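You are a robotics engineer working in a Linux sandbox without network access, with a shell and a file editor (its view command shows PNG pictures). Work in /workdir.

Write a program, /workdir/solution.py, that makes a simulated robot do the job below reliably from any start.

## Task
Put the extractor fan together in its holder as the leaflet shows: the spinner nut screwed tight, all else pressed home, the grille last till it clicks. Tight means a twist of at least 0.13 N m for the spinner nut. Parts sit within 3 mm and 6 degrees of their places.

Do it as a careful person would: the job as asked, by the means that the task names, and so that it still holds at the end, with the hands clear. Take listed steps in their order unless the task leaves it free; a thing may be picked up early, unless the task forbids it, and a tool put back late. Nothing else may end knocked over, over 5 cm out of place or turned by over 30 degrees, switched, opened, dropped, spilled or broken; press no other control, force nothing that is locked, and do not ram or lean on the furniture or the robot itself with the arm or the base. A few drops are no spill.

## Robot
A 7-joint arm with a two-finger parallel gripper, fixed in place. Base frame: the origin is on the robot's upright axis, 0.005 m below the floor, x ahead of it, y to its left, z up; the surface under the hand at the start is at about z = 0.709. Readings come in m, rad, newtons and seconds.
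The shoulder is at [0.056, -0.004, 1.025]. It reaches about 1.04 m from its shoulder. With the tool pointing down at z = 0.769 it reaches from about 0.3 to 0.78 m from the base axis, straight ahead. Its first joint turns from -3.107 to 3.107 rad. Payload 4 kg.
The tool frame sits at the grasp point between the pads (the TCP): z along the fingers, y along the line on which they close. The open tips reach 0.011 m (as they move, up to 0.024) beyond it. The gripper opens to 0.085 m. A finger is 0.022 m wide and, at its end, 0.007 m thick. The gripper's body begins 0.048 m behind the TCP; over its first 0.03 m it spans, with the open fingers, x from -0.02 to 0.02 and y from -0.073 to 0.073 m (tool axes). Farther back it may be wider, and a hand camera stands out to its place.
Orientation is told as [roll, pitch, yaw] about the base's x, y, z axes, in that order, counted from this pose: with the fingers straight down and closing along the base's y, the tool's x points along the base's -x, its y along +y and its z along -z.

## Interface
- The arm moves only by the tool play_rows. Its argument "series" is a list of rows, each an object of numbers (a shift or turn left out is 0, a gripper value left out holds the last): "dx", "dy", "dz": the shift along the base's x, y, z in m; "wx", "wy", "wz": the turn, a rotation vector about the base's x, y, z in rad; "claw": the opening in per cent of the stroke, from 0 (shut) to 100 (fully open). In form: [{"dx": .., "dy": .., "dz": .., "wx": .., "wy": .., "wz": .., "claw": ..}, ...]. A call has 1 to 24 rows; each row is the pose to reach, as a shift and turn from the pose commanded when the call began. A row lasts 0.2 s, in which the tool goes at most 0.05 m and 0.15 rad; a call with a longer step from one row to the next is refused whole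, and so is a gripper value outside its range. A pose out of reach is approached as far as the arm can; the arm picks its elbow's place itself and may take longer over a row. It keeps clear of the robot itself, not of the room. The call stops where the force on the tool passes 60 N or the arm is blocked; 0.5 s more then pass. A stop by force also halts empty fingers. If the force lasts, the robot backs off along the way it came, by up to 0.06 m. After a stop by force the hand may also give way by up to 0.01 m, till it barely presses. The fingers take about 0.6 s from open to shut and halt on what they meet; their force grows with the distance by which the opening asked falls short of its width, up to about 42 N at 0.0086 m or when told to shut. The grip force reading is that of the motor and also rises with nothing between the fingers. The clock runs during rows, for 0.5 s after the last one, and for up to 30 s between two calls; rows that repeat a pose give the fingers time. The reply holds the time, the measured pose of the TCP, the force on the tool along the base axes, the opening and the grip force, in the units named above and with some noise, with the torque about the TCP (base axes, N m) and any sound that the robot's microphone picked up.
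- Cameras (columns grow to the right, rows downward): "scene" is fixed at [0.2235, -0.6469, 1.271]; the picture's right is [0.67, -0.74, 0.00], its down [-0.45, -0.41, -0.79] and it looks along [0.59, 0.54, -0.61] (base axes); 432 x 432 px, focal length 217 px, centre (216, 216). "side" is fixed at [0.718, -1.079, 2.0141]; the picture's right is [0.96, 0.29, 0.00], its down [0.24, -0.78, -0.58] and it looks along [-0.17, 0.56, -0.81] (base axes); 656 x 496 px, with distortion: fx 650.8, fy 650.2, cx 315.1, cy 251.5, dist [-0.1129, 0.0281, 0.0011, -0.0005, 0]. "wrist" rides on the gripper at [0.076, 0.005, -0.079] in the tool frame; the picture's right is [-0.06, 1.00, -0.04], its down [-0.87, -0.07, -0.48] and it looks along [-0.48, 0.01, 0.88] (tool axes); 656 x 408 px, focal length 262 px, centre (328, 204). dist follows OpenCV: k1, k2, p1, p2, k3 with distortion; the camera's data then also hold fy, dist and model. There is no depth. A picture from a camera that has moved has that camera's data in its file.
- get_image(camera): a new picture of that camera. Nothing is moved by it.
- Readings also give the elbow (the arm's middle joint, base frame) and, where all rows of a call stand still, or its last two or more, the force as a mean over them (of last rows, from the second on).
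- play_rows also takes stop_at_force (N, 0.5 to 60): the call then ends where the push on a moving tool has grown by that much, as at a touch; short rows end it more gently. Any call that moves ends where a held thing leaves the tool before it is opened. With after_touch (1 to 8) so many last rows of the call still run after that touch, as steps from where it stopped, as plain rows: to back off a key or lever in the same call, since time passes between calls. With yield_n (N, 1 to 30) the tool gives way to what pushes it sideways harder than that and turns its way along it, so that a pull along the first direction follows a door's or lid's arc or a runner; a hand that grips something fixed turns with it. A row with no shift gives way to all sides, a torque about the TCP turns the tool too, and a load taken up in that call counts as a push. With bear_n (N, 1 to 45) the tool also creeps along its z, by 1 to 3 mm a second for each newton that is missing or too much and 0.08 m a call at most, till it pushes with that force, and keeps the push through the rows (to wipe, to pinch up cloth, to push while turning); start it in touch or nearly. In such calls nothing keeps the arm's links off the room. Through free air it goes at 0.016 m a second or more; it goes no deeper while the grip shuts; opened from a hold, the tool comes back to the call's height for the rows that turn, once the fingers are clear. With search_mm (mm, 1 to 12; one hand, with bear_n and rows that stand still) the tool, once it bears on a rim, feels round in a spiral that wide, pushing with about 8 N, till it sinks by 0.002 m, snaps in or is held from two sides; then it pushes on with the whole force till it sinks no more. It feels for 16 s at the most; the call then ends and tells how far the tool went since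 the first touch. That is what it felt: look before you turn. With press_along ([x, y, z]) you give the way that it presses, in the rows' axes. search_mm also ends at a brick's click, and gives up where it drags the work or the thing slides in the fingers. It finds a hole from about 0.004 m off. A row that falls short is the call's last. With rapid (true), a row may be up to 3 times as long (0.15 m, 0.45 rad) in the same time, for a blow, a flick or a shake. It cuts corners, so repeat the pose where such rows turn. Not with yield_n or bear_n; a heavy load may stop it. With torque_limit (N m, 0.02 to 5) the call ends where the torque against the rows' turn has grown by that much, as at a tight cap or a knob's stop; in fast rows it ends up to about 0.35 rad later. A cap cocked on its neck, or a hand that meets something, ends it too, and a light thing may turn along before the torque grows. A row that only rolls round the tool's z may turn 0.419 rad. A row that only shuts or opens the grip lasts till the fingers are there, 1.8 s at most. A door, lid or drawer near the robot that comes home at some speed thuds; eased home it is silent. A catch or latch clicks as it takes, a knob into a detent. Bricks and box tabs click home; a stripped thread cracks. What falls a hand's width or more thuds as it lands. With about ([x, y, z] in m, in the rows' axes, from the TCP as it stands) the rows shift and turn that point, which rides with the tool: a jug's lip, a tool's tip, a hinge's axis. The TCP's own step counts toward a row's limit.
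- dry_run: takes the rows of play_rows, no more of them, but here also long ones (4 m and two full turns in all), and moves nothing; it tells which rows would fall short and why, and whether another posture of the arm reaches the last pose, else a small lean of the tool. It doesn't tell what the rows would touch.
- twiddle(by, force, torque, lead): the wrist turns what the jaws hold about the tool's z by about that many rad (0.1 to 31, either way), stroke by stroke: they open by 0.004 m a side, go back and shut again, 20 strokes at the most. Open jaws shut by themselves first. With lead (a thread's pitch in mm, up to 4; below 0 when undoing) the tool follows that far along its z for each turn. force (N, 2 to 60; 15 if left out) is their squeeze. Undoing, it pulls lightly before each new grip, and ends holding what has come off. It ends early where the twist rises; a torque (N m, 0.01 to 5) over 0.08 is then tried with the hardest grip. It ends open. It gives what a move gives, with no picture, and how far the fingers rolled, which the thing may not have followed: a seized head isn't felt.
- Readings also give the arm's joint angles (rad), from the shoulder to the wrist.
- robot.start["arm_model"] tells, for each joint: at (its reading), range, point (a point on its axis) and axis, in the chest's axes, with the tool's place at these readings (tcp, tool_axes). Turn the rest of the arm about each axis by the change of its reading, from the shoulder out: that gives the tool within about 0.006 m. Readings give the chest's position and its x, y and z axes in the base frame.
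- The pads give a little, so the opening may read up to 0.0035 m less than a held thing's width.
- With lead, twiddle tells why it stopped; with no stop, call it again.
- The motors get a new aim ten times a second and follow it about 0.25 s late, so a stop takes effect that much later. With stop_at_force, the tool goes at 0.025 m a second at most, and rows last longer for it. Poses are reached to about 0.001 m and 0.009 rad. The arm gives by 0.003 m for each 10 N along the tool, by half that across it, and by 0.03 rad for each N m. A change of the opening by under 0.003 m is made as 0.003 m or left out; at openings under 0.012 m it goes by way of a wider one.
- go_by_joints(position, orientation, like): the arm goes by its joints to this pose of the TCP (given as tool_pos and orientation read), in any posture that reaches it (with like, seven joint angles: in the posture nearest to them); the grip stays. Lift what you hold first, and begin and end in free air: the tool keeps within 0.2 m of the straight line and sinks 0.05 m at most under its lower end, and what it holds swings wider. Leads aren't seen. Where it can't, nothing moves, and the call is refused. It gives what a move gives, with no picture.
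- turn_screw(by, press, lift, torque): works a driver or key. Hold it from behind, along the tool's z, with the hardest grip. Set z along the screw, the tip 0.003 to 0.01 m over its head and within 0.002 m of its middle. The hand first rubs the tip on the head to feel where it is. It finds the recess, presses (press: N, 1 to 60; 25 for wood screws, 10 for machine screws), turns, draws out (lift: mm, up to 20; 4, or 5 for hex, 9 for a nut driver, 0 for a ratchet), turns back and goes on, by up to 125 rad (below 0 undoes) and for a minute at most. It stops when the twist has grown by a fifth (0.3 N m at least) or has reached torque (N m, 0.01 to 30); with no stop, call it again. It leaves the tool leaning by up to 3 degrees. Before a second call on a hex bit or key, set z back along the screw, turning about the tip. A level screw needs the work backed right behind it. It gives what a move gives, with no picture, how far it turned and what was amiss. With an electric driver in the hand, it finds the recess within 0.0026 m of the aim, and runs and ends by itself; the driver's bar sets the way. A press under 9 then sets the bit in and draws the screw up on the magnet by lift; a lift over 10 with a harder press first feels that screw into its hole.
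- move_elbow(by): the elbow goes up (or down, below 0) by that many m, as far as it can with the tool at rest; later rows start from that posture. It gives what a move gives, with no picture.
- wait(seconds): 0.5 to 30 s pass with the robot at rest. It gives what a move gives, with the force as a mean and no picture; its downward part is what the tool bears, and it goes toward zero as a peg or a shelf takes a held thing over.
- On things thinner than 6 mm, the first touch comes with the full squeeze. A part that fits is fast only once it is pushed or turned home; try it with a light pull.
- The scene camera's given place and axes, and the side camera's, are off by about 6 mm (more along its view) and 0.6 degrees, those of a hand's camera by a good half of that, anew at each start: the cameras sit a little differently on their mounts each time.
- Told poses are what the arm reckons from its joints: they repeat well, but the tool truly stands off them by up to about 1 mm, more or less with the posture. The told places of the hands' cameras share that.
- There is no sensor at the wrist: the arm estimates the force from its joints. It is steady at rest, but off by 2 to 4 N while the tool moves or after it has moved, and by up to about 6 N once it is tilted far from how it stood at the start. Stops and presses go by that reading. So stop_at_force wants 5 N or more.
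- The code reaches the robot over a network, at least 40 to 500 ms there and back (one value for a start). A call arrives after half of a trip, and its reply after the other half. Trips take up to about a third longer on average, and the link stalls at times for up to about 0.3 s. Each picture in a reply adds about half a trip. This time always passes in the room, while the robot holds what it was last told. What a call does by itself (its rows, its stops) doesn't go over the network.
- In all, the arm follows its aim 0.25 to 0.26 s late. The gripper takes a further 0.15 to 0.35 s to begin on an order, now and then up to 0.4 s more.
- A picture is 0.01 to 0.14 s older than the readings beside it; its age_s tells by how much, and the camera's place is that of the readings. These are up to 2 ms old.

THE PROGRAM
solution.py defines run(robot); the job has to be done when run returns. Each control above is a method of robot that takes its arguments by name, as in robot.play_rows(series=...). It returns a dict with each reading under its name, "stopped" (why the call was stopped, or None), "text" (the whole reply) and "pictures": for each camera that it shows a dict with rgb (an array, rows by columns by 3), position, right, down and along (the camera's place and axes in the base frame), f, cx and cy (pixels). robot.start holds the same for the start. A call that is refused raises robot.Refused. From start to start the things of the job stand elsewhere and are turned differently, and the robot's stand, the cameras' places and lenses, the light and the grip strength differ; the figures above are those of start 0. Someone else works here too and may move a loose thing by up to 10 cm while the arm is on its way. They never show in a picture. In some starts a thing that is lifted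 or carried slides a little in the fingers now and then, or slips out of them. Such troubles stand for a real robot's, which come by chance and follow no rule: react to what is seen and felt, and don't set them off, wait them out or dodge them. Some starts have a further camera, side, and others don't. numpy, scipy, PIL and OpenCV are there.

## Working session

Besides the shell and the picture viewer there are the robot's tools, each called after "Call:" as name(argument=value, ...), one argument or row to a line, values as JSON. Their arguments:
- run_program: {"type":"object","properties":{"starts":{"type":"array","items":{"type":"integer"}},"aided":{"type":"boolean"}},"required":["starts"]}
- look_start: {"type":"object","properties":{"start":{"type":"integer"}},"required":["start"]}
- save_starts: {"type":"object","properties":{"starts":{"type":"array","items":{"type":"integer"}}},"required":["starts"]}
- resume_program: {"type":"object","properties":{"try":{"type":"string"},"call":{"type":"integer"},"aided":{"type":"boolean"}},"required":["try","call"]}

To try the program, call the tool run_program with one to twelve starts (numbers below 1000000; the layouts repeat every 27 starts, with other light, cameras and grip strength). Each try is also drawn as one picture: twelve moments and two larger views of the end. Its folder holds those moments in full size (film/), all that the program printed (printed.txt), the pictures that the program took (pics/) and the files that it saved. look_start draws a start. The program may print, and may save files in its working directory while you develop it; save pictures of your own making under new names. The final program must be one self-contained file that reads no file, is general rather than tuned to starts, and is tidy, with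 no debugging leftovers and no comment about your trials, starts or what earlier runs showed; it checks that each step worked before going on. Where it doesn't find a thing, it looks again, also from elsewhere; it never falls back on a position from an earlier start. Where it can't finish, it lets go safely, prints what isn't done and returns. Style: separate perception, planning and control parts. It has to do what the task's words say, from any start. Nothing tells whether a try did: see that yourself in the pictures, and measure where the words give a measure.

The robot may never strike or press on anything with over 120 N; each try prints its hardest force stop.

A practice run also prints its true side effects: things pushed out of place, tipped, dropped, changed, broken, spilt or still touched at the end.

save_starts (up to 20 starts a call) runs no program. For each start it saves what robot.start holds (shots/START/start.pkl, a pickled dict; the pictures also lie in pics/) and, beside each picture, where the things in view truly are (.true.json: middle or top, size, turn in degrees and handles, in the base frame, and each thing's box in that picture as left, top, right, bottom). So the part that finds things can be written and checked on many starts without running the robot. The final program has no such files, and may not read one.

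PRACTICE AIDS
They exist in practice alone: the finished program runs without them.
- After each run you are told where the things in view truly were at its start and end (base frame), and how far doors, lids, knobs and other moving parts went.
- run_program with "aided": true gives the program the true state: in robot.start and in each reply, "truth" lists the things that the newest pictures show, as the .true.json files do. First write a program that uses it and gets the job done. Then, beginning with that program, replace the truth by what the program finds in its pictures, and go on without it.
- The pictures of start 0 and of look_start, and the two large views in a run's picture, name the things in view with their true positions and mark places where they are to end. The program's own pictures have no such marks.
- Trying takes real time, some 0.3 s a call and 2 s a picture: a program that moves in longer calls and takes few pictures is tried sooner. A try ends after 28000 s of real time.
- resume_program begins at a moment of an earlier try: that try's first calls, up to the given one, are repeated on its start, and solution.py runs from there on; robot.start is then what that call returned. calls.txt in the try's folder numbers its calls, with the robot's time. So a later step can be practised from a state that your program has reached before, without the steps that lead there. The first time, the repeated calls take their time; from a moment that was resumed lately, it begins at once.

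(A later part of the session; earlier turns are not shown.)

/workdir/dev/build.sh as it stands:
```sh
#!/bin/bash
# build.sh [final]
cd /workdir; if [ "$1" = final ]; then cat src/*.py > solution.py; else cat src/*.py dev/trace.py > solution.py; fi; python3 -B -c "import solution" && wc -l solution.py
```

```bash
cd /workdir && cat src/c3_parts.py
```

```text
# ======================================================================================
# Perception: the loose parts
# ======================================================================================

UPRIGHT, ON_SIDE, ON_END, ON_HEAD = np.eye(4), turn(X * np.pi / 2), turn(Y * np.pi / 2), turn(X * np.pi)
# Parts whose top only a mark tells, and the faces that may turn out to be it.
MARKED = {TIMER: (Y, -Y, Z, -Z), TERMINAL: (Y, -Y, Z, -Z), SENSOR: (Z, -Z)}
SEARCH_ORDER = (GRILLE, IMPELLER, TIMER, TERMINAL, NUT, MOTOR, CAPACITOR, SENSOR)
FAIR_LIKENESS, SURE_LIKENESS, GOOD_LIKENESS = 0.25, 0.32, 0.38


@dataclass
class Scene:
    """What is known of the workplace."""
    kit: Kit
    housing: np.ndarray
    table: Table
    loose: dict = field(default_factory=dict)
    fitted: list = field(default_factory=list)

    def __post_init__(self):
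        self.map_backdrop()

    def seat(self, part):
        return self.housing @ self.kit.seat(part)

    def holder_cloud(self, depth):
        return apply(self.housing, np.vstack(self.kit.block(HOLDER_HALF, HOLDER_HALF, -depth, 0).rings()))

    def poses(self):
        return {**self.loose, **{part: self.seat(part) for part in self.fitted}}

    def cloud(self, part):
        return apply(self.poses()[part], self.kit.shape(part).corners)

    def place(self, part, pose):
        """The spot on the table under the part's middle."""
        return np.array([*apply(pose, self.kit.middle(part))[:2], self.table.level])

    def map_backdrop(self):
        """Take whatever large thing hides the table behind the holder, like the leaflet, as a steep slope."""
        table = self.table
        blind = ~table.bare & (table.depth > HOLDER_HALF * self.kit.wide)
        if GRILLE in self.loose:
            blind &= self.kit.shape(GRILLE).distance(apply(inverse(self.loose[GRILLE]), table.cells)) > 0.012
        blind = grown(grown(blind, -9), 10)
        self.backdrop = np.minimum(2.2 * table.CELL * np.cumsum(blind, 0), 0.42) * blind

    def on_table(self, part, pose):
        distance, angle = apart(pose, self.kit.resting(part, levelled(part, pose), self.place(part, pose)))
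        return distance < MM and angle < 0.03

    def doubt(self, part):
        """Note that a loose part may lie anyhow, about where it was."""
        if part in self.loose:
            self.loose[part] = lifted(self.loose[part], 0.01)

    def forget(self, part):
        self.loose.pop(part, None)

    def in_mouth(self, part, pose):
        """Whether the part stands in its seat or right on its mouth."""
        pose, middle = inverse(self.seat(part)) @ pose, self.kit.middle(part)
        *aside, proud = apply(pose, middle) - middle
        twist = wrap(heading(pose[:, 0]), 2 * np.pi / part.symmetry) if part.symmetry else 0
        leeway = 2 if part in PLUG_INS and proud < 4 * MM else 1        # a socket of its own colour blurs its pose
        straight = abs(twist) < 0.1 * leeway and angle_between(pose[:3, 2], Z) < 0.2 * leeway
        return straight and norm(aside) < 3 * MM * leeway and proud < part.entry * self.kit.tall + 3 * MM

    def in_sight(self, points, eye, part):
        """Whether no other thing stands between points on that part and the eye."""
        rays = points[:, None] + unit(eye - points)[:, None] * np.arange(0.004, 0.15, 0.004)[:, None]
        others = {other: pose for other, pose in self.poses().items() if other is not part}
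        return self.distance(rays, others).min() > 1.5 * MM

    def things(self, poses):
        """Shape and pose of the housing, and of the parts at the poses."""
        return [(self.kit.housing, self.housing)] + [(self.kit.shape(part), poses[part]) for part in poses]

    def distance(self, points, poses):
        """Each point's distance, up to 3 cm, from table, housing and parts at the poses."""
        room = np.minimum(points[..., 2] - self.table.level, 0.03)
        for shape, pose in self.things(poses):
            local = (points - pose[:3, 3]) @ pose[:3, :3]
            near = ((local > shape.corners.min(0) - 0.03) & (local < shape.corners.max(0) + 0.03)).all(-1)
            if near.any():
                room[near] = np.minimum(room[near], shape.distance(local[near]))
        return room


def likely_places(part, views, scene):
    """Spots on the table with a patch of the part's colour and about its size, the best first."""
    table, kit = scene.table, scene.kit
    covers = [scene.holder_cloud(PLATE_HEIGHT)] + [scene.cloud(other) for other in scene.loose if other is not part]
    cells = table.cells + 1.4 * kit.middle(part)
    tinted, seen = 0, 0
    for view in views:
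        clear, pixels = view.behind(covers).clear, view.pixels(cells)
        tint = view.tints[part.colours[0]] + 0.2 * (part is MOTOR) * view.tints["pale"]
        tinted, seen = tinted + sample(tint * clear, pixels), seen + sample(clear, pixels)
    share = np.float32(tinted / np.maximum(seen, 1) * grown(table.top, -2))
    if part is not GRILLE:
        share[scene.backdrop > 0.04] = 0
    size = (0.5 if part is GRILLE else 0.3) * kit.span(part) / table.CELL
    score = cv2.GaussianBlur(share, (0, 0), size) - cv2.GaussianBlur(share, (0, 0), 2.5 * size)
    score *= np.minimum(cv2.GaussianBlur(np.float32(table.bare), (0, 0), 2.5 * size + 3) / 0.45, 1) ** 2
    within_reach = (norm(table.cells[..., :2]) < 1.05) & (table.depth < 0.3)
    peaks = (score == cv2.dilate(score, np.ones((9, 9)))) & (score > 0.03) & within_reach
    return table.cells[peaks][np.argsort(-score[peaks])]


def rests_of(part, kit):
    """The ways a part can lie, each with the turn after which it looks the same."""
    if part is GRILLE:
        return [(UPRIGHT, np.pi / 2)]
    if part is IMPELLER:
        return [(UPRIGHT, np.pi / 3), (ON_HEAD, np.pi / 3)]
    if part.symmetry:
        return [(UPRIGHT, np.pi), (ON_SIDE, np.pi), (ON_END, np.pi)]
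    rests = [(UPRIGHT, 0), (ON_HEAD, 0), (ON_SIDE, np.pi), (ON_SIDE @ ON_HEAD, np.pi)]
    if part is NUT:
        rests.append((turn(X * np.arctan2(6 * kit.tall, -5.6 * kit.wide)), 2 * np.pi))
    return rests


def likeness(part, kit, views, pose, offsets=np.zeros((1, 3))):
    """From 0 to 1, how much the views look like the part at the pose shifted by each offset."""
    shape = kit.shape(part)
    edges, paint, spill = ([np.zeros((1, len(offsets)))] for _ in range(3))
    for view in views:
        to_camera = view.to_camera @ pose

        def at(points, aside=0):
            moved = view.flatten(apply(to_camera, points)[:, None] + offsets @ view.camera[:3, :3]) + aside
            moved = np.clip(np.rint(moved), 0, np.array(view.clear.shape[::-1]) - 1).astype(int)
            return moved[..., 1], moved[..., 0]

        points, pixels, normals = view.outline(shape, to_camera)
        if len(points) < 8:
            continue
        directions = np.rint(np.arctan2(normals[:, 1], normals[:, 0]) * 8 / np.pi).astype(int) % 8
        on_shaft = points[:, 2] > 2.1 * kit.middle(part)[2]     # thin, but all that tells the motor's ends apart
        edges.append(np.repeat(view.edginess[(directions[:, None], *at(points))], 1 + 3 * on_shaft, 0))
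        beside = view.clear & ~grown(view.silhouette(shape.solids, pose), 2)
        for aside in (4 * normals, -4 * normals):
            outside = sample(beside, pixels + aside) > 0.5
            spill.append(view.tints[part.colours[0]][at(points[outside], aside[outside, None])])
        points, numbers = shape.visible_skin(inverse(to_camera)[:3, 3])
        colours = np.take(part.colours, numbers, mode="clip")
        if part in MARKED:
            colours = np.where(points[:, 2] > 1.9 * kit.middle(part)[2], "marked", colours)
        shown = view.shows(view.pixels(apply(pose, points)))
        paint += [view.tints[colour][at(points[shown & (colours == colour)])] for colour in set(colours)]
    edges, paint, spill = (np.vstack(shares).mean(0) for shares in (edges, paint, spill))
    return edges * (0.1 + 0.9 * paint) * (1 - 0.6 * spill)


def find_pose(part, kit, views, place, rounds=3):
    """The best fitting pose of the part resting near a place, and its likeness."""
    reach = max(13.5 * MM, 0.2 * kit.span(part))
    steps = np.arange(-reach, reach + MM, 1.5 * MM)
    offsets = np.array([(x, y, 0) for x in steps for y in steps])
    fits = []
    for rest, period in rests_of(part, kit):
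        yaws = np.arange(0, period + 1e-6, min(4.5 * MM / kit.span(part), 0.25))
        poses = [kit.resting(part, turn(Z * yaw) @ rest, place) for yaw in yaws]
        scores = np.array([likeness(part, kit, views, pose, offsets) for pose in poses])
        best_yaw, best_offset = np.unravel_index(scores.argmax(), scores.shape)
        fits.append(refine_pose(part, kit, views, shift(offsets[best_offset]) @ poses[best_yaw]))
    pose, score = max(fits, key=lambda fit: fit[1])
    found = np.array([*apply(pose, kit.middle(part))[:2], place[2]])
    if rounds > 1 and norm(found - place) > 9 * MM:
        return find_pose(part, kit, views, found, rounds - 1)
    return pose, score


def refine_pose(part, kit, views, pose):
    """Slide and turn a resting part onto its edges in the views. Returns the pose and its likeness."""
    def moved(guess):
        return shift([*guess[:2], 0]) @ turned(pose, Z * guess[2], apply(pose, kit.middle(part)))

    spinning = part in (MOTOR, NUT, SENSOR) and abs(pose[2, 2]) > 0.5
    guess, _ = fit_edges(views, kit.shape(part), lambda guess, view: view.to_camera @ moved(guess),
                         (3 * MM, 3 * MM, 1e-6 if spinning else 0.1), (3, 2, 1.5))
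    return moved(guess), float(likeness(part, kit, views, moved(guess))[0])


def has_moved(part, kit, view, pose, tolerance):
    """Whether the view shows enough of the part's place to tell that it is not there."""
    if view.share_shown(kit.shape(part), pose) < 0.6:
        return False
    seen, score = refine_pose(part, kit, [view], pose)
    off = norm(apply(seen, kit.middle(part)) - apply(pose, kit.middle(part)))
    return score < 0.6 * FAIR_LIKENESS or off > tolerance


def marking(part, scene, view, pose, normal):
    """How strongly a face shows a label, screws or a pale dot, or None if the view misses that face."""
    half = scene.kit.metres(part.body) / 2
    centre = scene.kit.middle(part) + normal * half
    if unit(view.eye - apply(pose, centre)) @ pose[:3, :3] @ normal < 0.42:
        return None
    strip = apply(pose, [[centre + half * (along * X + across * np.cross(normal, X)) for across in (-0.25, 0, 0.25)]
                         for along in np.linspace(-0.8, 0.8, 33)])
    pixels = view.pixels(strip)
    if not (view.shows(pixels).all() and scene.in_sight(np.vstack(strip), view.eye, part)):
        return None
    colours = sample(view.smooth, pixels).mean(1)
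    if part is SENSOR:
        ring = apply(pose, [centre + 0.78 * half * turn(Z * angle)[:3, 0] for angle in all_round(24)])
        dot_red, ring_red = colours[10:23, 0].mean(), np.median(view.values(view.smooth, ring)[:, 0])
        return 0.4 * float(np.log((dot_red + 6) / (ring_red + 6)))
    trend = np.polynomial.polynomial.polyvander(np.linspace(-1, 1, len(colours)), 1)
    ripple = colours - trend @ np.linalg.lstsq(trend, colours, rcond=None)[0]
    return float(norm(ripple.std(0)) / (colours.mean() + 25))


def search_part(part, views, scene, expected=None, ruled_out=()):
    """The pose of a part on the table, or None. It is sought at and round the expected place, or else anywhere."""
    places = likely_places(part, views, scene)
    if expected is not None:
        places = [expected, *places[norm(places - expected) < 0.2]]
    best, best_score = None, FAIR_LIKENESS
    for place in places[:6]:
        showing = [view.behind([scene.holder_cloud(0)]) for view in views if view.shows(view.pixels([place]))[0]]
        nearest = sorted(showing, key=lambda view: norm(view.eye - place))[:3]
        pose, score = find_pose(part, scene.kit, nearest, place)
        score *= min(1, 2 * sum(view.share_shown(scene.kit.shape(part), pose) for view in nearest))
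        if score > best_score and all(norm(scene.place(part, pose) - other) > 0.02 for other in ruled_out):
            best, best_score = pose, score
        if best_score > GOOD_LIKENESS:
            break
    return best


def likely_perches(part, views, scene, place):
    """Points in the air round a place that have the part's colour from all sides, the best first."""
    across = np.arange(-0.16, 0.16, Table.CELL)
    points = place + np.stack(np.meshgrid(across, across, np.arange(0, 0.16, Table.CELL)), -1)
    colour = "slotted" if part is GRILLE else part.colours[0]
    tinted = sum(view.values(view.tints[colour] & view.clear, points) for view in views)
    share = (tinted / np.maximum(sum(view.values(view.clear, points) for view in views), 3)) ** 3
    room = scene.distance(points, scene.poses())
    size = 0.3 * scene.kit.span(part) / Table.CELL
    score = gaussian_filter(share * (room > 2 * MM), (size, size, min(size, 2)))
    peaks = (score == maximum_filter(score, 7)) & (score > 0.02)
    return points[peaks][np.argsort(-score[peaks])]


def anchor_of(part, kit):
    """The point of a part round which its telling colour lies."""
    return kit.middle(part) * (2 if part is GRILLE else 1)


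def find_askew(part, kit, views, poses):
    """The best fitting pose of the part near any of those, free to shift and turn every way, and its likeness."""
    chance, anchor, span = np.random.default_rng(0), anchor_of(part, kit), kit.span(part)
    grid = np.array(list(itertools.product(range(-2, 3), range(-2, 3), range(-6, 7, 2))))

    def placed(pose, offsets):
        scores = likeness(part, kit, views, pose, offsets)
        return shift(offsets[scores.argmax()]) @ pose, scores.max()

    def refined(pose):
        def moved(guess):
            return pose @ shift(anchor) @ nudge(guess) @ shift(-anchor)

        guess, _ = fit_edges(views, kit.shape(part), lambda guess, view: view.to_camera @ moved(guess),
                             [0.1 * span] * 3 + [0.1] * 3, np.geomspace(2 + 100 * span, 1.5, 5))
        return placed(moved(guess), np.zeros((1, 3)))

    for step, count, wobble in ((2 * MM + span / 40, 16, 0.3), (1.5 * MM, 10, 0.12), (MM, 4, 0)):
        best = sorted((placed(pose, step * grid) for pose in poses), key=lambda fit: -fit[1])[:count]
        best += [refined(pose) for pose, _ in best[:4]]
        poses = [turned(pose, chance.normal(0, spread, 3), apply(pose, anchor))
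                 for pose, _ in best for spread in np.linspace(0, wobble, 7)]
    return max(best, key=lambda fit: fit[1])


def search_fallen(part, views, scene, place):
    """The pose of a part that fell near a place: on the table, into its seat, or on something. None if unseen."""
    kit = scene.kit
    attitudes = Rotation.from_quat(np.random.default_rng(0).normal(size=(3000, 4))).as_matrix()
    attitudes = [axes for axes in attitudes if part is not GRILLE or axes[2, 2] > 0.75][:300]
    seated = [lifted(scene.seat(part), proud * kit.tall) @ turn(Z * spin)
              for proud in np.arange(0, part.entry + 5, 8) for spin in np.arange(0, 1.1, 0.15)]
    tumbled = [[frame(axes, point - axes @ anchor_of(part, kit)) for axes in attitudes]
               for point in likely_perches(part, views, scene, place)[:3]]
    best = search_part(part, views, scene, place)
    best_score = 1.2 * max(FAIR_LIKENESS, 0 if best is None else likeness(part, kit, views, best)[0])
    for poses in tumbled[:1] + [seated] + tumbled[1:]:
        if best_score > 0.55:
            break
        pose, score = find_askew(part, kit, views, poses)
        score *= min(1, sum(view.share_shown(kit.shape(part), pose) for view in views) / 2)
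        room = scene.distance(apply(pose, kit.shape(part).corners), scene.poses()).min()
        if score > best_score and room > -4 * MM:
            best, best_score = pose, score
    if best is not None and part in PLUG_INS and best[2, 2] < -0.5:
        return best @ shift(2 * kit.middle(part)) @ ON_HEAD
    return best


def marked_face(part, scene, views, pose):
    """The face that most likely is marked: the marking's strength, and the face's normal.

    A face that no view shows counts as faintly marked, the one on the table least so.
    """
    faces = []
    for normal in MARKED[part]:
        strengths = [mark for view in views if (mark := marking(part, scene, view, pose, normal)) is not None]
        faces.append((np.mean(strengths) if strengths else 0.07 + 0.015 * pose[2, :3] @ normal, normal))
    return max(faces, key=lambda face: face[0])


def right_way_up(part, scene, views, pose):
    """The part's pose with its z out of the marked face."""
    _, normal = marked_face(part, scene, views, pose)
    attitude = pose @ frame(np.c_[X, np.cross(normal, X), normal])
    return refine_pose(part, scene.kit, views, scene.kit.resting(part, attitude, scene.place(part, pose)))[0]


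def track_held(part, kit, view, held, on_table=False):
    """The pose in the tool frame of a part between the pads. Once lifted, it mostly slides downwards."""
    down = unit(-view.tool[2, :3] * [1, 0, 1])
    pads = frame(np.c_[np.cross(Y, down), Y, down], (tip_reach(view.gap) - 0.006) * Z)
    spins = part in HELD_BY_HUB
    twist = 0.02 if spins else 0.001

    def slid(motion, pose):
        return pads @ nudge(motion) @ inverse(pads) @ pose

    def refined(pose, spread):
        to_camera = view.to_camera @ view.tool
        motion, _ = fit_edges([view], kit.shape(part), lambda guess, _: to_camera @ slid(guess, pose), spread)
        return slid(motion, pose)

    if on_table:
        return refined(held, [(0.3 if part is GRILLE else 2) * MM, 0.1 * MM, 0.01 * MM, 0.001, 0.001, twist])
    slides = np.array([(x, 0, z) for x in np.arange(-6, 6.1) for z in np.arange(-4, 12.1, 0.5)]) * MM
    twists = np.arange(-0.24, 0.25, 0.02 if part is GRILLE else 0.04) if spins else [0]
    turns = np.array(list(itertools.product([0], np.arange(-0.42, 0.43, 0.06), twists)))
    poses = [slid([0, 0, 0, *rotvec], held) for rotvec in turns]
    offsets = slides @ pads[:3, :3].T
    scores = np.array([likeness(part, kit, [view], view.tool @ pose, offsets @ view.tool[:3, :3].T)
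                       for pose in poses])
    sideways, _, downwards = slides.T / MM
    odd_slides = np.minimum(0.35 * abs(sideways), 0.7) + np.interp(downwards, (-2, 0, 2), (0.5, 0, 0.15))
    odd_turns = np.minimum(10 * abs(turns), 1) @ (0, 0.6, 0.15)
    scores /= 1 + odd_slides + odd_turns[:, None]
    best_turn, best_slide = np.unravel_index(scores.argmax(), scores.shape)
    return refined(shift(offsets[best_slide]) @ poses[best_turn], [0.1 * MM, 0.1 * MM, MM, 0.001, 0.005, twist])


def track_housing(scene, view, covers=()):
    """The housing's pose by a view; it has some play in its holder."""
    view = view.behind([*covers, *(scene.cloud(part) for part in scene.fitted)])

    def moved(guess):
        return scene.housing @ shift([*guess[:2], 0]) @ turn(Z * guess[2])

    guess, support = fit_edges([view], scene.kit.housing, lambda guess, _: view.to_camera @ moved(guess),
                               (0.3 * MM, 0.3 * MM, 0.003))
    return moved(guess) if support > 0.45 else scene.housing
```

```bash
cd /workdir && cat dev/trace.py dev/same.py dev/rep.py; tail -c 600 solution.py
```

```text
# ---------------- dev trace (not part of the final program) ----------------
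import pickle as _pk, time as _tm, traceback as _tb
_NAME={MOTOR:'fan motor',IMPELLER:'impeller',NUT:'spinner nut',TIMER:'timer module',TERMINAL:'terminal block',CAPACITOR:'capacitor',SENSOR:'humidity sensor',GRILLE:'front grille'}
import builtins as _b
_F=[None]
def print(*a):
    _b.print(*a,file=_F[0],flush=True)
_LOG=[]; _S=dict(part=None,truth={})
def _r(x,k=1,n=1): return np.round(np.asarray(x,float)*k,n).tolist()
class _Tap:
    def __init__(s,robot): s.r=robot; s.start=robot.start; s.Refused=robot.Refused
    def __getattr__(s,name):
        def f(**kw):
            try: d=getattr(s.r,name)(**kw)
            except s.Refused as e: _LOG.append((name,kw,str(e))); print('   .%d'%len(_LOG),name,'REFUSED',e); raise
            _LOG.append((name,kw,d)); n=len(_LOG)
            if name=='get_image':
                t=[t for t in d.get('truth',[]) if t['name']==_NAME.get(_S['part'])]
                a=_S['scout'].arm; print('   .%d pic'%n,*[(x['centre'],x['yaw'],x['tilt'])+(('inhand',_r(apply(inverse(a.pose),x['centre']),1e3,0)) if a.held_gap else ()) for x in t])
            else:
                o={k:v for k,v in kw.items() if k not in('series','position','orientation','like')}
                if 'series' in kw: l=kw['series'][-1]; o['d']=_r([l.get(k,0) for k in('dx','dy','dz')],1e3)
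                print('   .%d'%n,name[:4],o or '','t%.0f'%d['time'],_r(d['tool_pos'],1e3),_r(d['orientation'],1,2),'F',_r(d['force'],1,0),'g%.1f'%(d['finger_gap']*1e3),(d['stopped'] or '').replace('the force on the tool changed by as much as was asked','F').replace('stopped in ','').split('; the commanded')[0][:150],*re.findall('rolled: .*',d['text']),*re.findall('heard: .*',d['text']))
            return d
        return f
def _wrap(owner,name,before=None,after=None):
    old=getattr(owner,name) if owner else globals()[name]
    def f(*a,**k):
        if before: before(*a,**k)
        r=old(*a,**k)
        if after: after(r,*a,**k)
        return r
    setattr(owner,name,f) if owner else globals().__setitem__(name,f)
def _inst(s,part): _S['part']=part; print('==',part.name,'call',len(_LOG),'cpu %.0f'%_tm.process_time())
_wrap(Fitter,'install',_inst)
_wrap(Scout,'measure_workplace',None,lambda r,s,h:print('SCENE',_r(s.scene.housing[:3,3],1e3),_r(heading(s.scene.housing[:,0]),57.3),_r([s.scene.kit.wide,s.scene.kit.tall],1e3,3),'zt',_r(s.scene.table.level,1e3),'mount',_r(s.tuning.mount[:3,3],1e3),'missing',[p.name for p in LEAFLET_ORDER if p not in s.scene.loose]))
_wrap(Planner,'next_move',None,lambda m,s,p,*a:print(' PLAN',_r(apply(s.scene.loose[p],s.scene.kit.metres((0,0,p.height/2))),1e3),'flips',flips_needed(s.scene.loose[p]),'mount' if m.mounts else ('to',_r(m.target[:2,3],1e3,0),flips_needed(m.target)),'pitch',_r(angle_between((s.scene.loose[p]@m.approach)[:3,2],-Z),57.3,0),'w',_r([m.width,m.opening],1e3)))
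_wrap(None,'track_held',None,lambda r,p,k,v,h,**kw:print(' HELD d',_r(apply(r,k.middle(p))-apply(h,k.middle(p)),1e3),_r(rotvec_of(r@inverse(h)),57.3),'l%.2f'%likeness(p,k,[v],v.tool@r)[0]))
_wrap(None,'track_housing',None,lambda r,s,*a:print(' HOUSE d',_r((r-s.housing)[:2,3],1e3),_r(rotvec_of(r@inverse(s.housing))[2],57.3,2)))
_wrap(None,'marked_face',None,lambda r,p,k,vs,pose:print(' MARK',[(_r(pose[2,:3]@n,1,0),[round(m,3) for v in vs if (m:=marking(p,k,v,pose,n)) is not None]) for n in MARKED[p]]))
_wrap(None,'has_moved',None,lambda r,p,k,v,pose,*a:r and print(' MOVED',p.name,'s%.2f'%refine_pose(p,k,[v],pose)[1]))
_wrap(Fitter,'push_in',lambda s,p,h:print(' HOME',_r(h[:3,3],1e3),'mouth',_r(p.entry*s.kit.tall,1e3)))
_wrap(Fitter,'screw_on',lambda s,h:print(' HOME',_r(h[:3,3],1e3)))
_wrap(Fitter,'press_on_top',lambda s,p:print(' PRESS',p.name,'tcp expected',_r(s.scene.seat(p)[2,3]+p.height*s.kit.tall+tip_reach(0)-PAD_GIVE,1e3)))
_EV=[]
def _ev(fn,p,v,pose,out,**k):
    sc=_S['scout'].scene; t=v.tuning
    _EV.append(dict(fn=fn,n=next(i+1 for i,l in enumerate(_LOG) if l[0]=='get_image' and l[2]['pictures']['wrist'] is v.picture),part=p and p.name,tool=v.tool,gap=v.gap,tuning=(t.mount,t.white,t.table),kit=(sc.kit.wide,sc.kit.tall),housing=sc.housing,zt=sc.table.level,fitted=[q.name for q in sc.fitted],loose={q.name:x for q,x in sc.loose.items()},pose=pose,out=out,**k))
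_wrap(Scout,'explore',lambda s:_S.update(scout=s))
def _n(v): return next(i+1 for i,l in enumerate(_LOG) if l[0]=='get_image' and l[2]['pictures']['wrist'] is v.picture)
def _fallen(r,p,vs,sc,place):
    _ev('fallen',p,vs[0],place,r,views=[(_n(v),v.tool,v.gap) for v in vs],table=dict(level=sc.table.level,frame=sc.table.frame,bare=sc.table.bare,empty=sc.table.empty,top=sc.table.top))
    t=[t for l in _LOG[_n(vs[0])-1:] if l[0]=='get_image' for t in l[2].get('truth',[]) if t['name']==_NAME[p]][-1:]
    c=None if r is None else apply(r,sc.kit.metres((0,0,p.height/2)))
    print('FALLEN',p.name,None if r is None else (_r(apply(inverse(sc.housing),c),1e3,0),_r(angle_between(r[:3,2],Z),57.3,0),'s%.2f'%likeness(p,sc.kit,vs,r)[0],'table' if sc.on_table(p,r) else 'mouth' if sc.in_mouth(p,r) else 'askew'),*[('true',_r(apply(inverse(sc.housing),x['centre']),1e3,0),x['tilt']) for x in t])
_wrap(None,'search_fallen',None,_fallen)
_wrap(None,'track_held',None,lambda r,p,k,v,h,**kw:_ev('held',p,v,h,(r,1),**kw))
_wrap(None,'track_housing',None,lambda r,s,v,*a:_ev('house',_S['part'],v,None,r))
_wrap(None,'has_moved',None,lambda r,p,k,v,pose,*a:_ev('moved',p,v,pose,r,tol=a[0]))
_run=run
def run(robot):
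    if type(robot).__name__!='Replay': _F[0]=open('trace.txt','w')
    try: _run(_Tap(robot))
    except Exception: print(_tb.format_exc())
    print('END calls',len(_LOG),'cpu %.0f'%_tm.process_time(),'mem',__import__('resource').getrusage(0).ru_maxrss//1000)
    if type(robot).__name__!='Replay': _pk.dump((dict(robot.start),_LOG),open('log.pkl','wb'))
    _pk.dump(_EV,open(robot.dir+'/events.pkl' if type(robot).__name__=='Replay' else 'events.pkl','wb'))
"""same.py run [hook]: does the current program make the same calls as that run?"""
import sys,types,glob,numpy as np; sys.path.insert(0,'/workdir/dev')
import replay
m=types.ModuleType('cur'); sys.modules['cur']=m
code=''.join(open(f).read() for f in sorted(glob.glob('/workdir/src/*.py')))+'\n_S={}\n'+''.join(open(h).read() for h in sys.argv[2:])
exec(compile(code,'cur','exec'),m.__dict__)
def flat(x):
    if isinstance(x,dict): return [v for k in sorted(x) for v in flat(x[k])]
    if isinstance(x,(list,tuple)): return [v for y in x for v in flat(y)]
    return [] if isinstance(x,str) else [float(x)]
class R(replay.Replay):
    def __getattr__(s,name):
        g=super().__getattr__(name)
        def f(**kw):
            a,b=flat(kw),flat(s.log[s.i][1])
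            if len(a)!=len(b) or (a and np.abs(np.sin((np.subtract(a,b))/2)).max()>2e-4): print('DIFF at',s.i+1,name,str(kw)[:200],str(s.log[s.i][1])[:200]); raise replay.Stop()
            return g(**kw)
        return f
r=R(sys.argv[1])
try: m.run(r)
except replay.Stop: pass
print('calls',r.i,'of',len(r.log))
#!/usr/bin/env python3
"""summary of the traces of the given run dirs"""
import sys,re,glob,pickle,numpy as np
for d in sorted(sum([glob.glob(f'/workdir/runs/{a}*') for a in sys.argv[1:]],[])):
    try: L=open(d+'/trace.txt').read().split('\n')
    except FileNotFoundError: print(d,'no trace'); continue
    out=[];notes=[];cur=None;n=0;t=0
    for l in L:
        if m:=re.match(r'   \.(\d+)',l): n=int(m[1]); t=(re.findall(r' t(\d+) ',l) or [t])[0]
        if l.startswith('=='): out.append(l.split()[1][:3]+':')
        elif l.startswith(' PLAN'): out[-1]+='M' if 'mount' in l else 'r'
        elif l.startswith(' PRESS'): out[-1]+='P'
        elif l.startswith('   .'):
            if out:
                if 'search_mm' in l: out[-1]+='s'
                if ' twid' in l: out[-1]+='t'
                if 'snap' in l.split('heard')[-1] and 'heard' in l: out[-1]+='!'
            if 'REFUSED' in l: notes.append(f'.{n} refused')
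            if 'heard' in l and re.sub('snap|[, ]','',l.split('heard:')[1]): notes.append(f'.{n} heard'+l.split('heard:')[1])
        elif l.startswith('SCENE'):
            if 'missing []' not in l: notes.append(l[l.index('missing'):])
        elif l and not l.startswith((' HELD',' HOUSE',' MARK',' MOVED',' HOME','END','The fan',' ~')): notes.append(f'.{n} '+l.replace('; trying again','')[:150])
    print(d.split('/')[-1],'OK ' if 'The fan is assembled.' in L else 'BAD',f't{t} n{n}',L[-2].split('calls')[-1].split(' ',2)[-1],' '.join(out))
    for x in [x for x in notes if "let go" not in x and "DROP" not in x][:int(__import__("os").environ.get("N",10))]: print("   ",re.sub(r"\.0\b|[']","",x).replace(", ",","))
house',_S['part'],v,None,r))
_wrap(None,'has_moved',None,lambda r,p,k,v,pose,*a:_ev('moved',p,v,pose,r,tol=a[0]))
_run=run
def run(robot):
    if type(robot).__name__!='Replay': _F[0]=open('trace.txt','w')
    try: _run(_Tap(robot))
    except Exception: print(_tb.format_exc())
    print('END calls',len(_LOG),'cpu %.0f'%_tm.process_time(),'mem',__import__('resource').getrusage(0).ru_maxrss//1000)
    if type(robot).__name__!='Replay': _pk.dump((dict(robot.start),_LOG),open('log.pkl','wb'))
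    _pk.dump(_EV,open(robot.dir+'/events.pkl' if type(robot).__name__=='Replay' else 'events.pkl','wb'))
```

```bash
cd /workdir && export OMP_NUM_THREADS=1 OPENBLAS_NUM_THREADS=1 && bash dev/build.sh && df -h /workdir | tail -1 && du -sh runs && free -m
```

```text
2111 solution.py
/dev/vda        252G  9.2G   72G  12% /
7.6G	runs
               total        used        free      shared  buff/cache   available
Mem:            3983         375        2305          13        1541        3608
Swap:              0           0           0
```

Call:
run_program(
  starts=[170,171,172,173,174,175,176,177,178],
)

```text
start 170: the program ran to its end; ended at 1145 s after 516 calls; force stops 0; side effects: none; picture: runs/029_start170/film.png
truly, at the start (base frame, m): capacitor middle [0.606, -0.206, 0.672], turned 135.0 degrees; humidity sensor middle [0.509, 0.155, 0.672], turned -170.0 degrees; fan motor middle [0.548, -0.22, 0.68], turned 99.0 degrees; impeller middle [0.686, -0.369, 0.673], turned -170.0 degrees; spinner nut middle [0.598, 0.393, 0.67], turned 74.0 degrees; timer module middle [0.599, -0.365, 0.669], turned -23.0 degrees; terminal block middle [0.532, -0.358, 0.669], turned -60.0 degrees; front grille middle [0.64, 0.248, 0.682], turned -44.0 degrees; fan housing middle [0.666, -0.086, 0.696], turned -91.0 degrees
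truly, at the end (base frame, m): humidity sensor middle [0.607, -0.084, 0.732], turned -76.0 degrees; fan motor middle [0.666, -0.085, 0.699], turned -142.0 degrees; impeller middle [0.666, -0.085, 0.712], turned -158.0 degrees; spinner nut middle [0.666, -0.085, 0.733], turned 102.0 degrees; timer module middle [0.665, -0.145, 0.732], turned -92.0 degrees; terminal block middle [0.668, -0.025, 0.732], turned -91.0 degrees; front grille middle [0.666, -0.085, 0.743], turned -91.0 degrees; fan housing middle [0.666, -0.085, 0.696], turned -91.0 degrees; leaflet middle [0.906, -0.117, 0.776], turned -77.0 degrees

start 171: the program ran to its end; ended at 912 s after 381 calls; force stops 0; side effects: none; picture: runs/029_start171/film.png
truly, at the start (base frame, m): capacitor middle [0.376, -0.141, 0.742], turned 145.0 degrees; humidity sensor middle [0.484, -0.422, 0.742], turned 13.0 degrees; fan motor middle [0.352, -0.309, 0.753], turned 145.0 degrees; impeller middle [0.572, -0.416, 0.743], turned -115.0 degrees; spinner nut middle [0.371, 0.144, 0.74], turned 166.0 degrees; timer module middle [0.41, 0.114, 0.74], turned 155.0 degrees; terminal block middle [0.36, -0.4, 0.741], turned 64.0 degrees; front grille middle [0.578, 0.101, 0.753], turned -102.0 degrees; fan housing middle [0.557, -0.174, 0.768], turned -94.0 degrees
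truly, at the end (base frame, m): capacitor middle [0.63, -0.179, 0.807], turned 86.0 degrees; humidity sensor middle [0.484, -0.168, 0.807], turned 38.0 degrees; fan motor middle [0.557, -0.174, 0.771], turned -169.0 degrees; impeller middle [0.557, -0.174, 0.786], turned -94.0 degrees; spinner nut middle [0.557, -0.174, 0.808], turned 155.0 degrees; timer module middle [0.552, -0.247, 0.807], turned 85.0 degrees; terminal block middle [0.563, -0.1, 0.806], turned 86.0 degrees; front grille middle [0.557, -0.174, 0.818], turned -95.0 degrees; fan housing middle [0.557, -0.174, 0.768], turned -94.0 degrees; leaflet middle [0.814, -0.196, 0.854], turned -103.0 degrees

start 172: the program ran to its end; ended at 863 s after 369 calls; force stops 0; side effects: none; picture: runs/029_start172/film.png
truly, at the start (base frame, m): capacitor middle [0.52, 0.331, 0.8], turned 85.0 degrees; humidity sensor middle [0.412, 0.126, 0.8], turned -51.0 degrees; fan motor middle [0.464, 0.384, 0.81], turned 133.0 degrees; impeller middle [0.568, -0.012, 0.802], turned 10.0 degrees; spinner nut middle [0.627, -0.266, 0.798], turned 117.0 degrees; timer module middle [0.719, -0.126, 0.797], turned -138.0 degrees; terminal block middle [0.404, 0.308, 0.797], turned -79.0 degrees; front grille middle [0.518, 0.601, 0.812], turned -125.0 degrees; fan housing middle [0.598, 0.178, 0.829], turned -88.0 degrees
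truly, at the end (base frame, m): humidity sensor middle [0.527, 0.176, 0.872], turned -48.0 degrees; fan motor middle [0.598, 0.179, 0.832], turned -141.0 degrees; impeller middle [0.598, 0.179, 0.848], turned 27.0 degrees; spinner nut middle [0.598, 0.179, 0.872], turned 62.0 degrees; timer module middle [0.601, 0.108, 0.872], turned -88.0 degrees; terminal block middle [0.596, 0.25, 0.871], turned 92.0 degrees; front grille middle [0.598, 0.179, 0.884], turned -178.0 degrees; fan housing middle [0.598, 0.179, 0.829], turned -88.0 degrees; leaflet middle [0.935, 0.179, 0.93], turned -82.0 degrees

start 173: the program ran to its end; ended at 773 s after 338 calls; force stops 0; side effects: none; picture: runs/029_start173/film.png
truly, at the start (base frame, m): capacitor middle [0.204, -0.841, 0.668], turned 31.0 degrees; humidity sensor middle [0.771, -0.095, 0.668], turned -4.0 degrees; fan motor middle [0.159, -0.49, 0.68], turned 59.0 degrees; impeller middle [0.284, -0.313, 0.67], turned 158.0 degrees; spinner nut middle [0.631, -0.062, 0.666], turned -74.0 degrees; timer module middle [0.209, -0.636, 0.668], turned 45.0 degrees; terminal block middle [0.325, -0.544, 0.667], turned -108.0 degrees; front grille middle [0.602, -0.21, 0.679], turned -118.0 degrees; fan housing middle [0.447, -0.464, 0.693], turned -135.0 degrees
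truly, at the end (base frame, m): capacitor middle [0.498, -0.515, 0.73], turned -134.0 degrees; humidity sensor middle [0.395, -0.413, 0.73], turned -48.0 degrees; fan motor middle [0.447, -0.464, 0.696], turned 130.0 degrees; impeller middle [0.447, -0.464, 0.71], turned 161.0 degrees; spinner nut middle [0.447, -0.464, 0.73], turned 119.0 degrees; timer module middle [0.396, -0.516, 0.73], turned 45.0 degrees; terminal block middle [0.497, -0.412, 0.729], turned -135.0 degrees; front grille middle [0.447, -0.464, 0.74], turned -135.0 degrees; fan housing middle [0.447, -0.464, 0.693], turned -134.0 degrees; leaflet middle [0.685, -0.621, 0.794], turned -128.0 degrees

start 174: the program ran to its end; ended at 1115 s after 465 calls; force stops 0; side effects: none; picture: runs/029_start174/film.png
truly, at the start (base frame, m): capacitor middle [0.473, -0.285, 0.838], turned -21.0 degrees; humidity sensor middle [0.119, -0.635, 0.838], turned -24.0 degrees; fan motor middle [0.274, -0.548, 0.848], turned 97.0 degrees; impeller middle [0.159, -0.829, 0.84], turned -104.0 degrees; spinner nut middle [0.346, -0.393, 0.836], turned 112.0 degrees; timer module middle [0.103, -0.69, 0.835], turned 65.0 degrees; terminal block middle [0.525, -0.208, 0.835], turned 161.0 degrees; front grille middle [0.653, -0.306, 0.85], turned 60.0 degrees; fan housing middle [0.436, -0.514, 0.866], turned -134.0 degrees
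truly, at the end (base frame, m): capacitor middle [0.489, -0.564, 0.908], turned 46.0 degrees; humidity sensor middle [0.384, -0.463, 0.908], turned -1.0 degrees; fan motor middle [0.436, -0.513, 0.869], turned 134.0 degrees; impeller middle [0.436, -0.513, 0.885], turned 4.0 degrees; spinner nut middle [0.436, -0.513, 0.909], turned 126.0 degrees; timer module middle [0.386, -0.566, 0.908], turned -134.0 degrees; terminal block middle [0.487, -0.46, 0.907], turned 46.0 degrees; front grille middle [0.436, -0.513, 0.92], turned 46.0 degrees; fan housing middle [0.436, -0.513, 0.866], turned -134.0 degrees; leaflet middle [0.614, -0.743, 0.974], turned -128.0 degrees

start 175: the program ran to its end; ended at 882 s after 384 calls; force stops 0; side effects: none; picture: runs/029_start175/film.png
truly, at the start (base frame, m): capacitor middle [0.257, -0.552, 0.723], turned 85.0 degrees; humidity sensor middle [0.435, -0.156, 0.723], turned 117.0 degrees; fan motor middle [0.052, -0.629, 0.73], turned 171.0 degrees; impeller middle [0.199, -0.664, 0.724], turned 147.0 degrees; spinner nut middle [0.306, -0.358, 0.721], turned -78.0 degrees; timer module middle [0.327, -0.608, 0.719], turned -42.0 degrees; terminal block middle [0.513, -0.198, 0.719], turned -106.0 degrees; front grille middle [0.555, -0.329, 0.734], turned 38.0 degrees; fan housing middle [0.41, -0.465, 0.749], turned -135.0 degrees
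truly, at the end (base frame, m): capacitor middle [0.453, -0.508, 0.789], turned 45.0 degrees; humidity sensor middle [0.366, -0.421, 0.789], turned 71.0 degrees; fan motor middle [0.409, -0.465, 0.752], turned 63.0 degrees; impeller middle [0.409, -0.465, 0.768], turned 162.0 degrees; spinner nut middle [0.409, -0.465, 0.79], turned -120.0 degrees; timer module middle [0.366, -0.509, 0.789], turned 45.0 degrees; terminal block middle [0.453, -0.421, 0.789], turned -135.0 degrees; front grille middle [0.409, -0.465, 0.801], turned 45.0 degrees; fan housing middle [0.409, -0.465, 0.749], turned -135.0 degrees; leaflet middle [0.618, -0.651, 0.834], turned -124.0 degrees

start 176: the program ran to its end; ended at 906 s after 352 calls; force stops 0; side effects: none; picture: runs/029_start176/film.png
truly, at the start (base frame, m): capacitor middle [0.374, 0.138, 0.774], turned -43.0 degrees; humidity sensor middle [0.497, -0.466, 0.774], turned -115.0 degrees; fan motor middle [0.525, -0.37, 0.786], turned -179.0 degrees; impeller middle [0.381, -0.229, 0.776], turned 173.0 degrees; spinner nut middle [0.347, 0.014, 0.773], turned 59.0 degrees; timer module middle [0.576, -0.455, 0.772], turned 134.0 degrees; terminal block middle [0.443, -0.617, 0.773], turned 63.0 degrees; front grille middle [0.559, 0.08, 0.786], turned 158.0 degrees; fan housing middle [0.547, -0.173, 0.801], turned -95.0 degrees
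truly, at the end (base frame, m): capacitor middle [0.622, -0.18, 0.84], turned -95.0 degrees; humidity sensor middle [0.472, -0.167, 0.84], turned -90.0 degrees; fan motor middle [0.547, -0.173, 0.804], turned -127.0 degrees; impeller middle [0.547, -0.173, 0.819], turned 171.0 degrees; spinner nut middle [0.547, -0.173, 0.841], turned -47.0 degrees; timer module middle [0.541, -0.248, 0.84], turned -95.0 degrees; terminal block middle [0.553, -0.098, 0.839], turned 85.0 degrees; front grille middle [0.547, -0.173, 0.851], turned 85.0 degrees; fan housing middle [0.547, -0.173, 0.801], turned -95.0 degrees; leaflet middle [0.885, -0.271, 0.91], turned -91.0 degrees

start 177: the program ran to its end; ended at 880 s after 360 calls; force stops 0; side effects: none; picture: runs/029_start177/film.png
truly, at the start (base frame, m): capacitor middle [0.216, -0.576, 0.737], turned 8.0 degrees; humidity sensor middle [0.3, -0.285, 0.737], turned -172.0 degrees; fan motor middle [0.129, -0.592, 0.743], turned -92.0 degrees; impeller middle [0.166, -0.378, 0.738], turned -160.0 degrees; spinner nut middle [0.119, -0.746, 0.735], turned 127.0 degrees; timer module middle [0.098, -0.468, 0.732], turned -117.0 degrees; terminal block middle [0.512, -0.109, 0.732], turned -79.0 degrees; front grille middle [0.639, -0.37, 0.749], turned -44.0 degrees
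truly, at the end (base frame, m): capacitor middle [0.365, -0.512, 0.81], turned 41.0 degrees; humidity sensor middle [0.285, -0.419, 0.81], turned 169.0 degrees; fan motor middle [0.325, -0.465, 0.769], turned -144.0 degrees; impeller middle [0.325, -0.465, 0.786], turned -137.0 degrees; spinner nut middle [0.325, -0.465, 0.811], turned 78.0 degrees; timer module middle [0.279, -0.505, 0.81], turned -139.0 degrees; terminal block middle [0.371, -0.425, 0.809], turned 41.0 degrees; front grille middle [0.325, -0.465, 0.823], turned -49.0 degrees; fan housing middle [0.325, -0.465, 0.766], turned -139.0 degrees; leaflet middle [0.45, -0.661, 0.862], turned -132.0 degrees

start 178: the program ran to its end; ended at 1014 s after 428 calls; force stops 0; side effects: none; picture: runs/029_start178/film.png
truly, at the start (base frame, m): capacitor middle [0.169, -0.551, 0.778], turned 99.0 degrees; humidity sensor middle [0.265, -0.319, 0.778], turned -105.0 degrees; fan motor middle [0.118, -0.514, 0.786], turned -103.0 degrees; impeller middle [0.088, -0.713, 0.78], turned -111.0 degrees; spinner nut middle [0.638, -0.25, 0.776], turned 131.0 degrees; timer module middle [0.256, -0.59, 0.774], turned -31.0 degrees; terminal block middle [0.306, -0.247, 0.774], turned -85.0 degrees; front grille middle [0.498, -0.276, 0.79], turned 133.0 degrees
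truly, at the end (base frame, m): capacitor middle [0.419, -0.498, 0.849], turned 49.0 degrees; humidity sensor middle [0.322, -0.414, 0.849], turned -116.0 degrees; fan motor middle [0.37, -0.456, 0.809], turned 68.0 degrees; impeller middle [0.37, -0.456, 0.825], turned -79.0 degrees; timer module middle [0.329, -0.505, 0.849], turned -130.0 degrees; terminal block middle [0.412, -0.407, 0.848], turned -131.0 degrees; front grille middle [0.37, -0.456, 0.861], turned 140.0 degrees; fan housing middle [0.37, -0.456, 0.806], turned -130.0 degrees; leaflet middle [0.499, -0.736, 0.913], turned -132.0 degrees
```

```bash
cd /workdir; N=12 python3 dev/rep.py 029; for s in 170 172; do grep -A22 "PRESS capacitor" runs/029_start$s/trace.txt | cut -c1-170 | head -14; done; cat runs/029_start170/printed.txt
```

```text
029_start170 OK  t1145 n516 cpu 79 mem 420 mot:rM! imp:M! spi:MtttP tim:rrM! ter:rrM! cap:rMP hum:MrrrMP gri:M!
    .50 motor: it left the fingers
    .62 FALLEN motor ([181,-149,-28],0,s0.54,table)
    .371 humidity sensor: it left the fingers
    .382 FALLEN humidity sensor ([-115,49,-49],48,s0.31,askew)
    .386 humidity sensor: the fingers shut to 0 mm instead of 14.5 mm
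029_start171 OK  t912 n381 cpu 56 mem 344 mot:rrM! imp:MM! spi:MtttP tim:rM! ter:M! cap:MP hum:MP gri:M!
    .118 impeller: it left the fingers
    .131 FALLEN impeller ([244,32,-53],0,s0.58,table)
029_start172 OK  t863 n369 cpu 51 mem 301 mot:rM! imp:M! spi:MtttP tim:rM! ter:rM! cap:MP hum:MP gri:rM!
029_start173 OK  t773 n338 cpu 51 mem 284 mot:rM! imp:M! spi:MtttP tim:M! ter:rM! cap:rMP hum:MP gri:Ms!
029_start174 OK  t1114 n465 cpu 68 mem 372 mot:rrM! imp:rM! spi:MMttttP tim:rrM! ter:rM! cap:MP hum:MMP gri:M!
    .166 spinner nut: it has slid too far in the fingers
    .186 FALLEN spinner nut ([178,-144,-61],0,s0.69,table)
    .389 humidity sensor: the fingers shut to 0 mm instead of 17.6 mm
029_start175 OK  t882 n384 cpu 47 mem 309 mot:rM! imp:M! spi:MtttP tim:rrM! ter:rM! cap:MP hum:MP gri:M!
029_start176 OK  t906 n352 cpu 49 mem 285 mot:rM! imp:M! spi:MttttP tim:rM! ter:rM! cap:MP hum:MP gri:M!
029_start177 OK  t880 n360 cpu 44 mem 288 mot:rM! imp:M! spi:rMtttP tim:rM! ter:rM! cap:MP hum:MP gri:M!
029_start178 OK  t1014 n428 cpu 74 mem 332 mot:rrrM! imp:M! spi:MtttP tim:rrM! ter:rrM! cap:MP hum:MP gri:M!
    .44 motor: it is no longer where it was
    .55 FALLEN motor ([113,-148,-51],90,s0.59,table)
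 PRESS capacitor tcp expected 766.1
   .348 play {'d': [0.0, 0.0, 0.0]} t818 [726.6, -86.2, 787.0] [0.0, -0.0, 1.55] F [-2.0, 0.0, 2.0] g0.0 
   .349 go_b  t819 [726.0, -86.5, 783.5] [0.0, -0.0, 1.55] F [-2.0, 1.0, 2.0] g0.0 
   .350 play {'d': [0.2, 0.2, -2.9]} t820 [726.3, -86.5, 780.7] [-0.0, 0.0, 1.55] F [-2.0, 0.0, 1.0] g0.0 
   .351 play {'stop_at_force': 6, 'd': [-0.0, -0.0, -20.5]} t823 [727.0, -86.3, 766.2] [-0.0, 0.0, 1.55] F [-2.0, 0.0, 2.0] g0.0 row 11: F
   .352 play {'d': [-3.9, 0.3, -10.3]} t824 [726.8, -86.4, 766.0] [-0.01, 0.0, 1.55] F [-0.0, -1.0, 12.0] g0.0 
   .353 play {'d': [-2.8, -0.3, -9.7]} t826 [726.8, -86.4, 766.0] [-0.0, 0.0, 1.55] F [-2.0, 1.0, 23.0] g0.0 
   .354 play {'d': [-2.3, 0.7, -6.8]} t826 [726.8, -86.4, 766.0] [-0.01, 0.0, 1.55] F [-2.0, 0.0, 31.0] g0.0 
   .355 play {'bear_n': 45, 'press_along': [0, 0, -1], 'd': [0.0, 0.0, 0.0]} t829 [726.8, -86.4, 765.9] [-0.0, 0.0, 1.55] F [-10.0, 1.0, 45.0] g0.0 
   .356 play {'d': [6.6, -0.6, 25.8]} t830 [726.9, -86.4, 766.0] [-0.0, 0.0, 1.55] F [-4.0, -0.0, 14.0] g0.0 
   .357 play {'d': [1.8, -0.6, 6.9]} t831 [726.9, -86.4, 766.1] [-0.0, 0.0, 1.55] F [-2.0, 1.0, 6.0] g0.0 
   .358 play {'d': [0.0, 0.0, 24.2]} t832 [725.8, -86.4, 785.8] [-0.0, 0.0, 1.55] F [-2.0, 0.0, -0.0] g0.0 
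== humidity sensor call 358 cpu 48
   .359 play {'d': [0.0, 0.0, 0.0]} t834 [726.0, -86.4, 786.0] [-0.0, 0.0, 1.55] F [-2.0, 1.0, -0.0] g85.1 
 PRESS capacitor tcp expected 907.9
   .274 play {'d': [0.0, 0.0, 0.0]} t698 [668.4, 181.4, 930.4] [0.01, 0.0, -1.53] F [-0.0, 1.0, 2.0] g0.0 
   .275 go_b  t699 [669.0, 181.3, 926.0] [-0.0, 0.0, -1.53] F [-2.0, -0.0, 2.0] g0.0 
   .276 play {'d': [-0.1, 0.3, -2.5]} t700 [668.3, 181.8, 923.7] [0.0, 0.0, -1.53] F [-2.0, 0.0, 3.0] g0.0 
   .277 play {'stop_at_force': 6, 'd': [-0.0, -0.0, -21.7]} t703 [668.8, 182.0, 908.2] [0.0, 0.0, -1.53] F [-2.0, 1.0, 2.0] g0.0 row 11: F
   .278 play {'d': [-2.4, -0.5, -9.7]} t705 [668.7, 182.1, 908.1] [0.01, 0.0, -1.53] F [-3.0, 1.0, 14.0] g0.0 
   .279 play {'d': [-2.8, -0.2, -9.9]} t706 [668.8, 182.1, 908.1] [0.0, 0.0, -1.53] F [0.0, 1.0, 25.0] g0.0 
   .280 play {'d': [-0.8, -0.7, -6.9]} t707 [668.8, 182.1, 908.0] [0.0, 0.0, -1.53] F [-1.0, 0.0, 33.0] g0.0 
   .281 play {'bear_n': 45, 'press_along': [0, 0, -1], 'd': [0.0, 0.0, 0.0]} t709 [668.8, 182.1, 908.0] [0.0, 0.0, -1.53] F [-5.0, -1.0, 45.0] g0.0 
   .282 play {'d': [4.6, 1.3, 24.3]} t711 [668.7, 182.2, 908.1] [0.0, -0.0, -1.53] F [-3.0, 1.0, 16.0] g0.0 
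   .283 play {'d': [1.1, 0.9, 7.0]} t712 [668.7, 182.2, 908.2] [0.01, -0.0, -1.53] F [-2.0, 1.0, 7.0] g0.0 
   .284 play {'d': [0.0, 0.0, 23.8]} t714 [668.2, 183.1, 928.2] [0.0, -0.0, -1.53] F [-2.0, 1.0, 1.0] g0.0 
== humidity sensor call 284 cpu 42
   .285 play {'d': [0.0, 0.0, 0.0]} t715 [668.2, 182.6, 927.4] [0.0, -0.0, -1.53] F [-2.0, -0.0, 1.0] g85.3 
```

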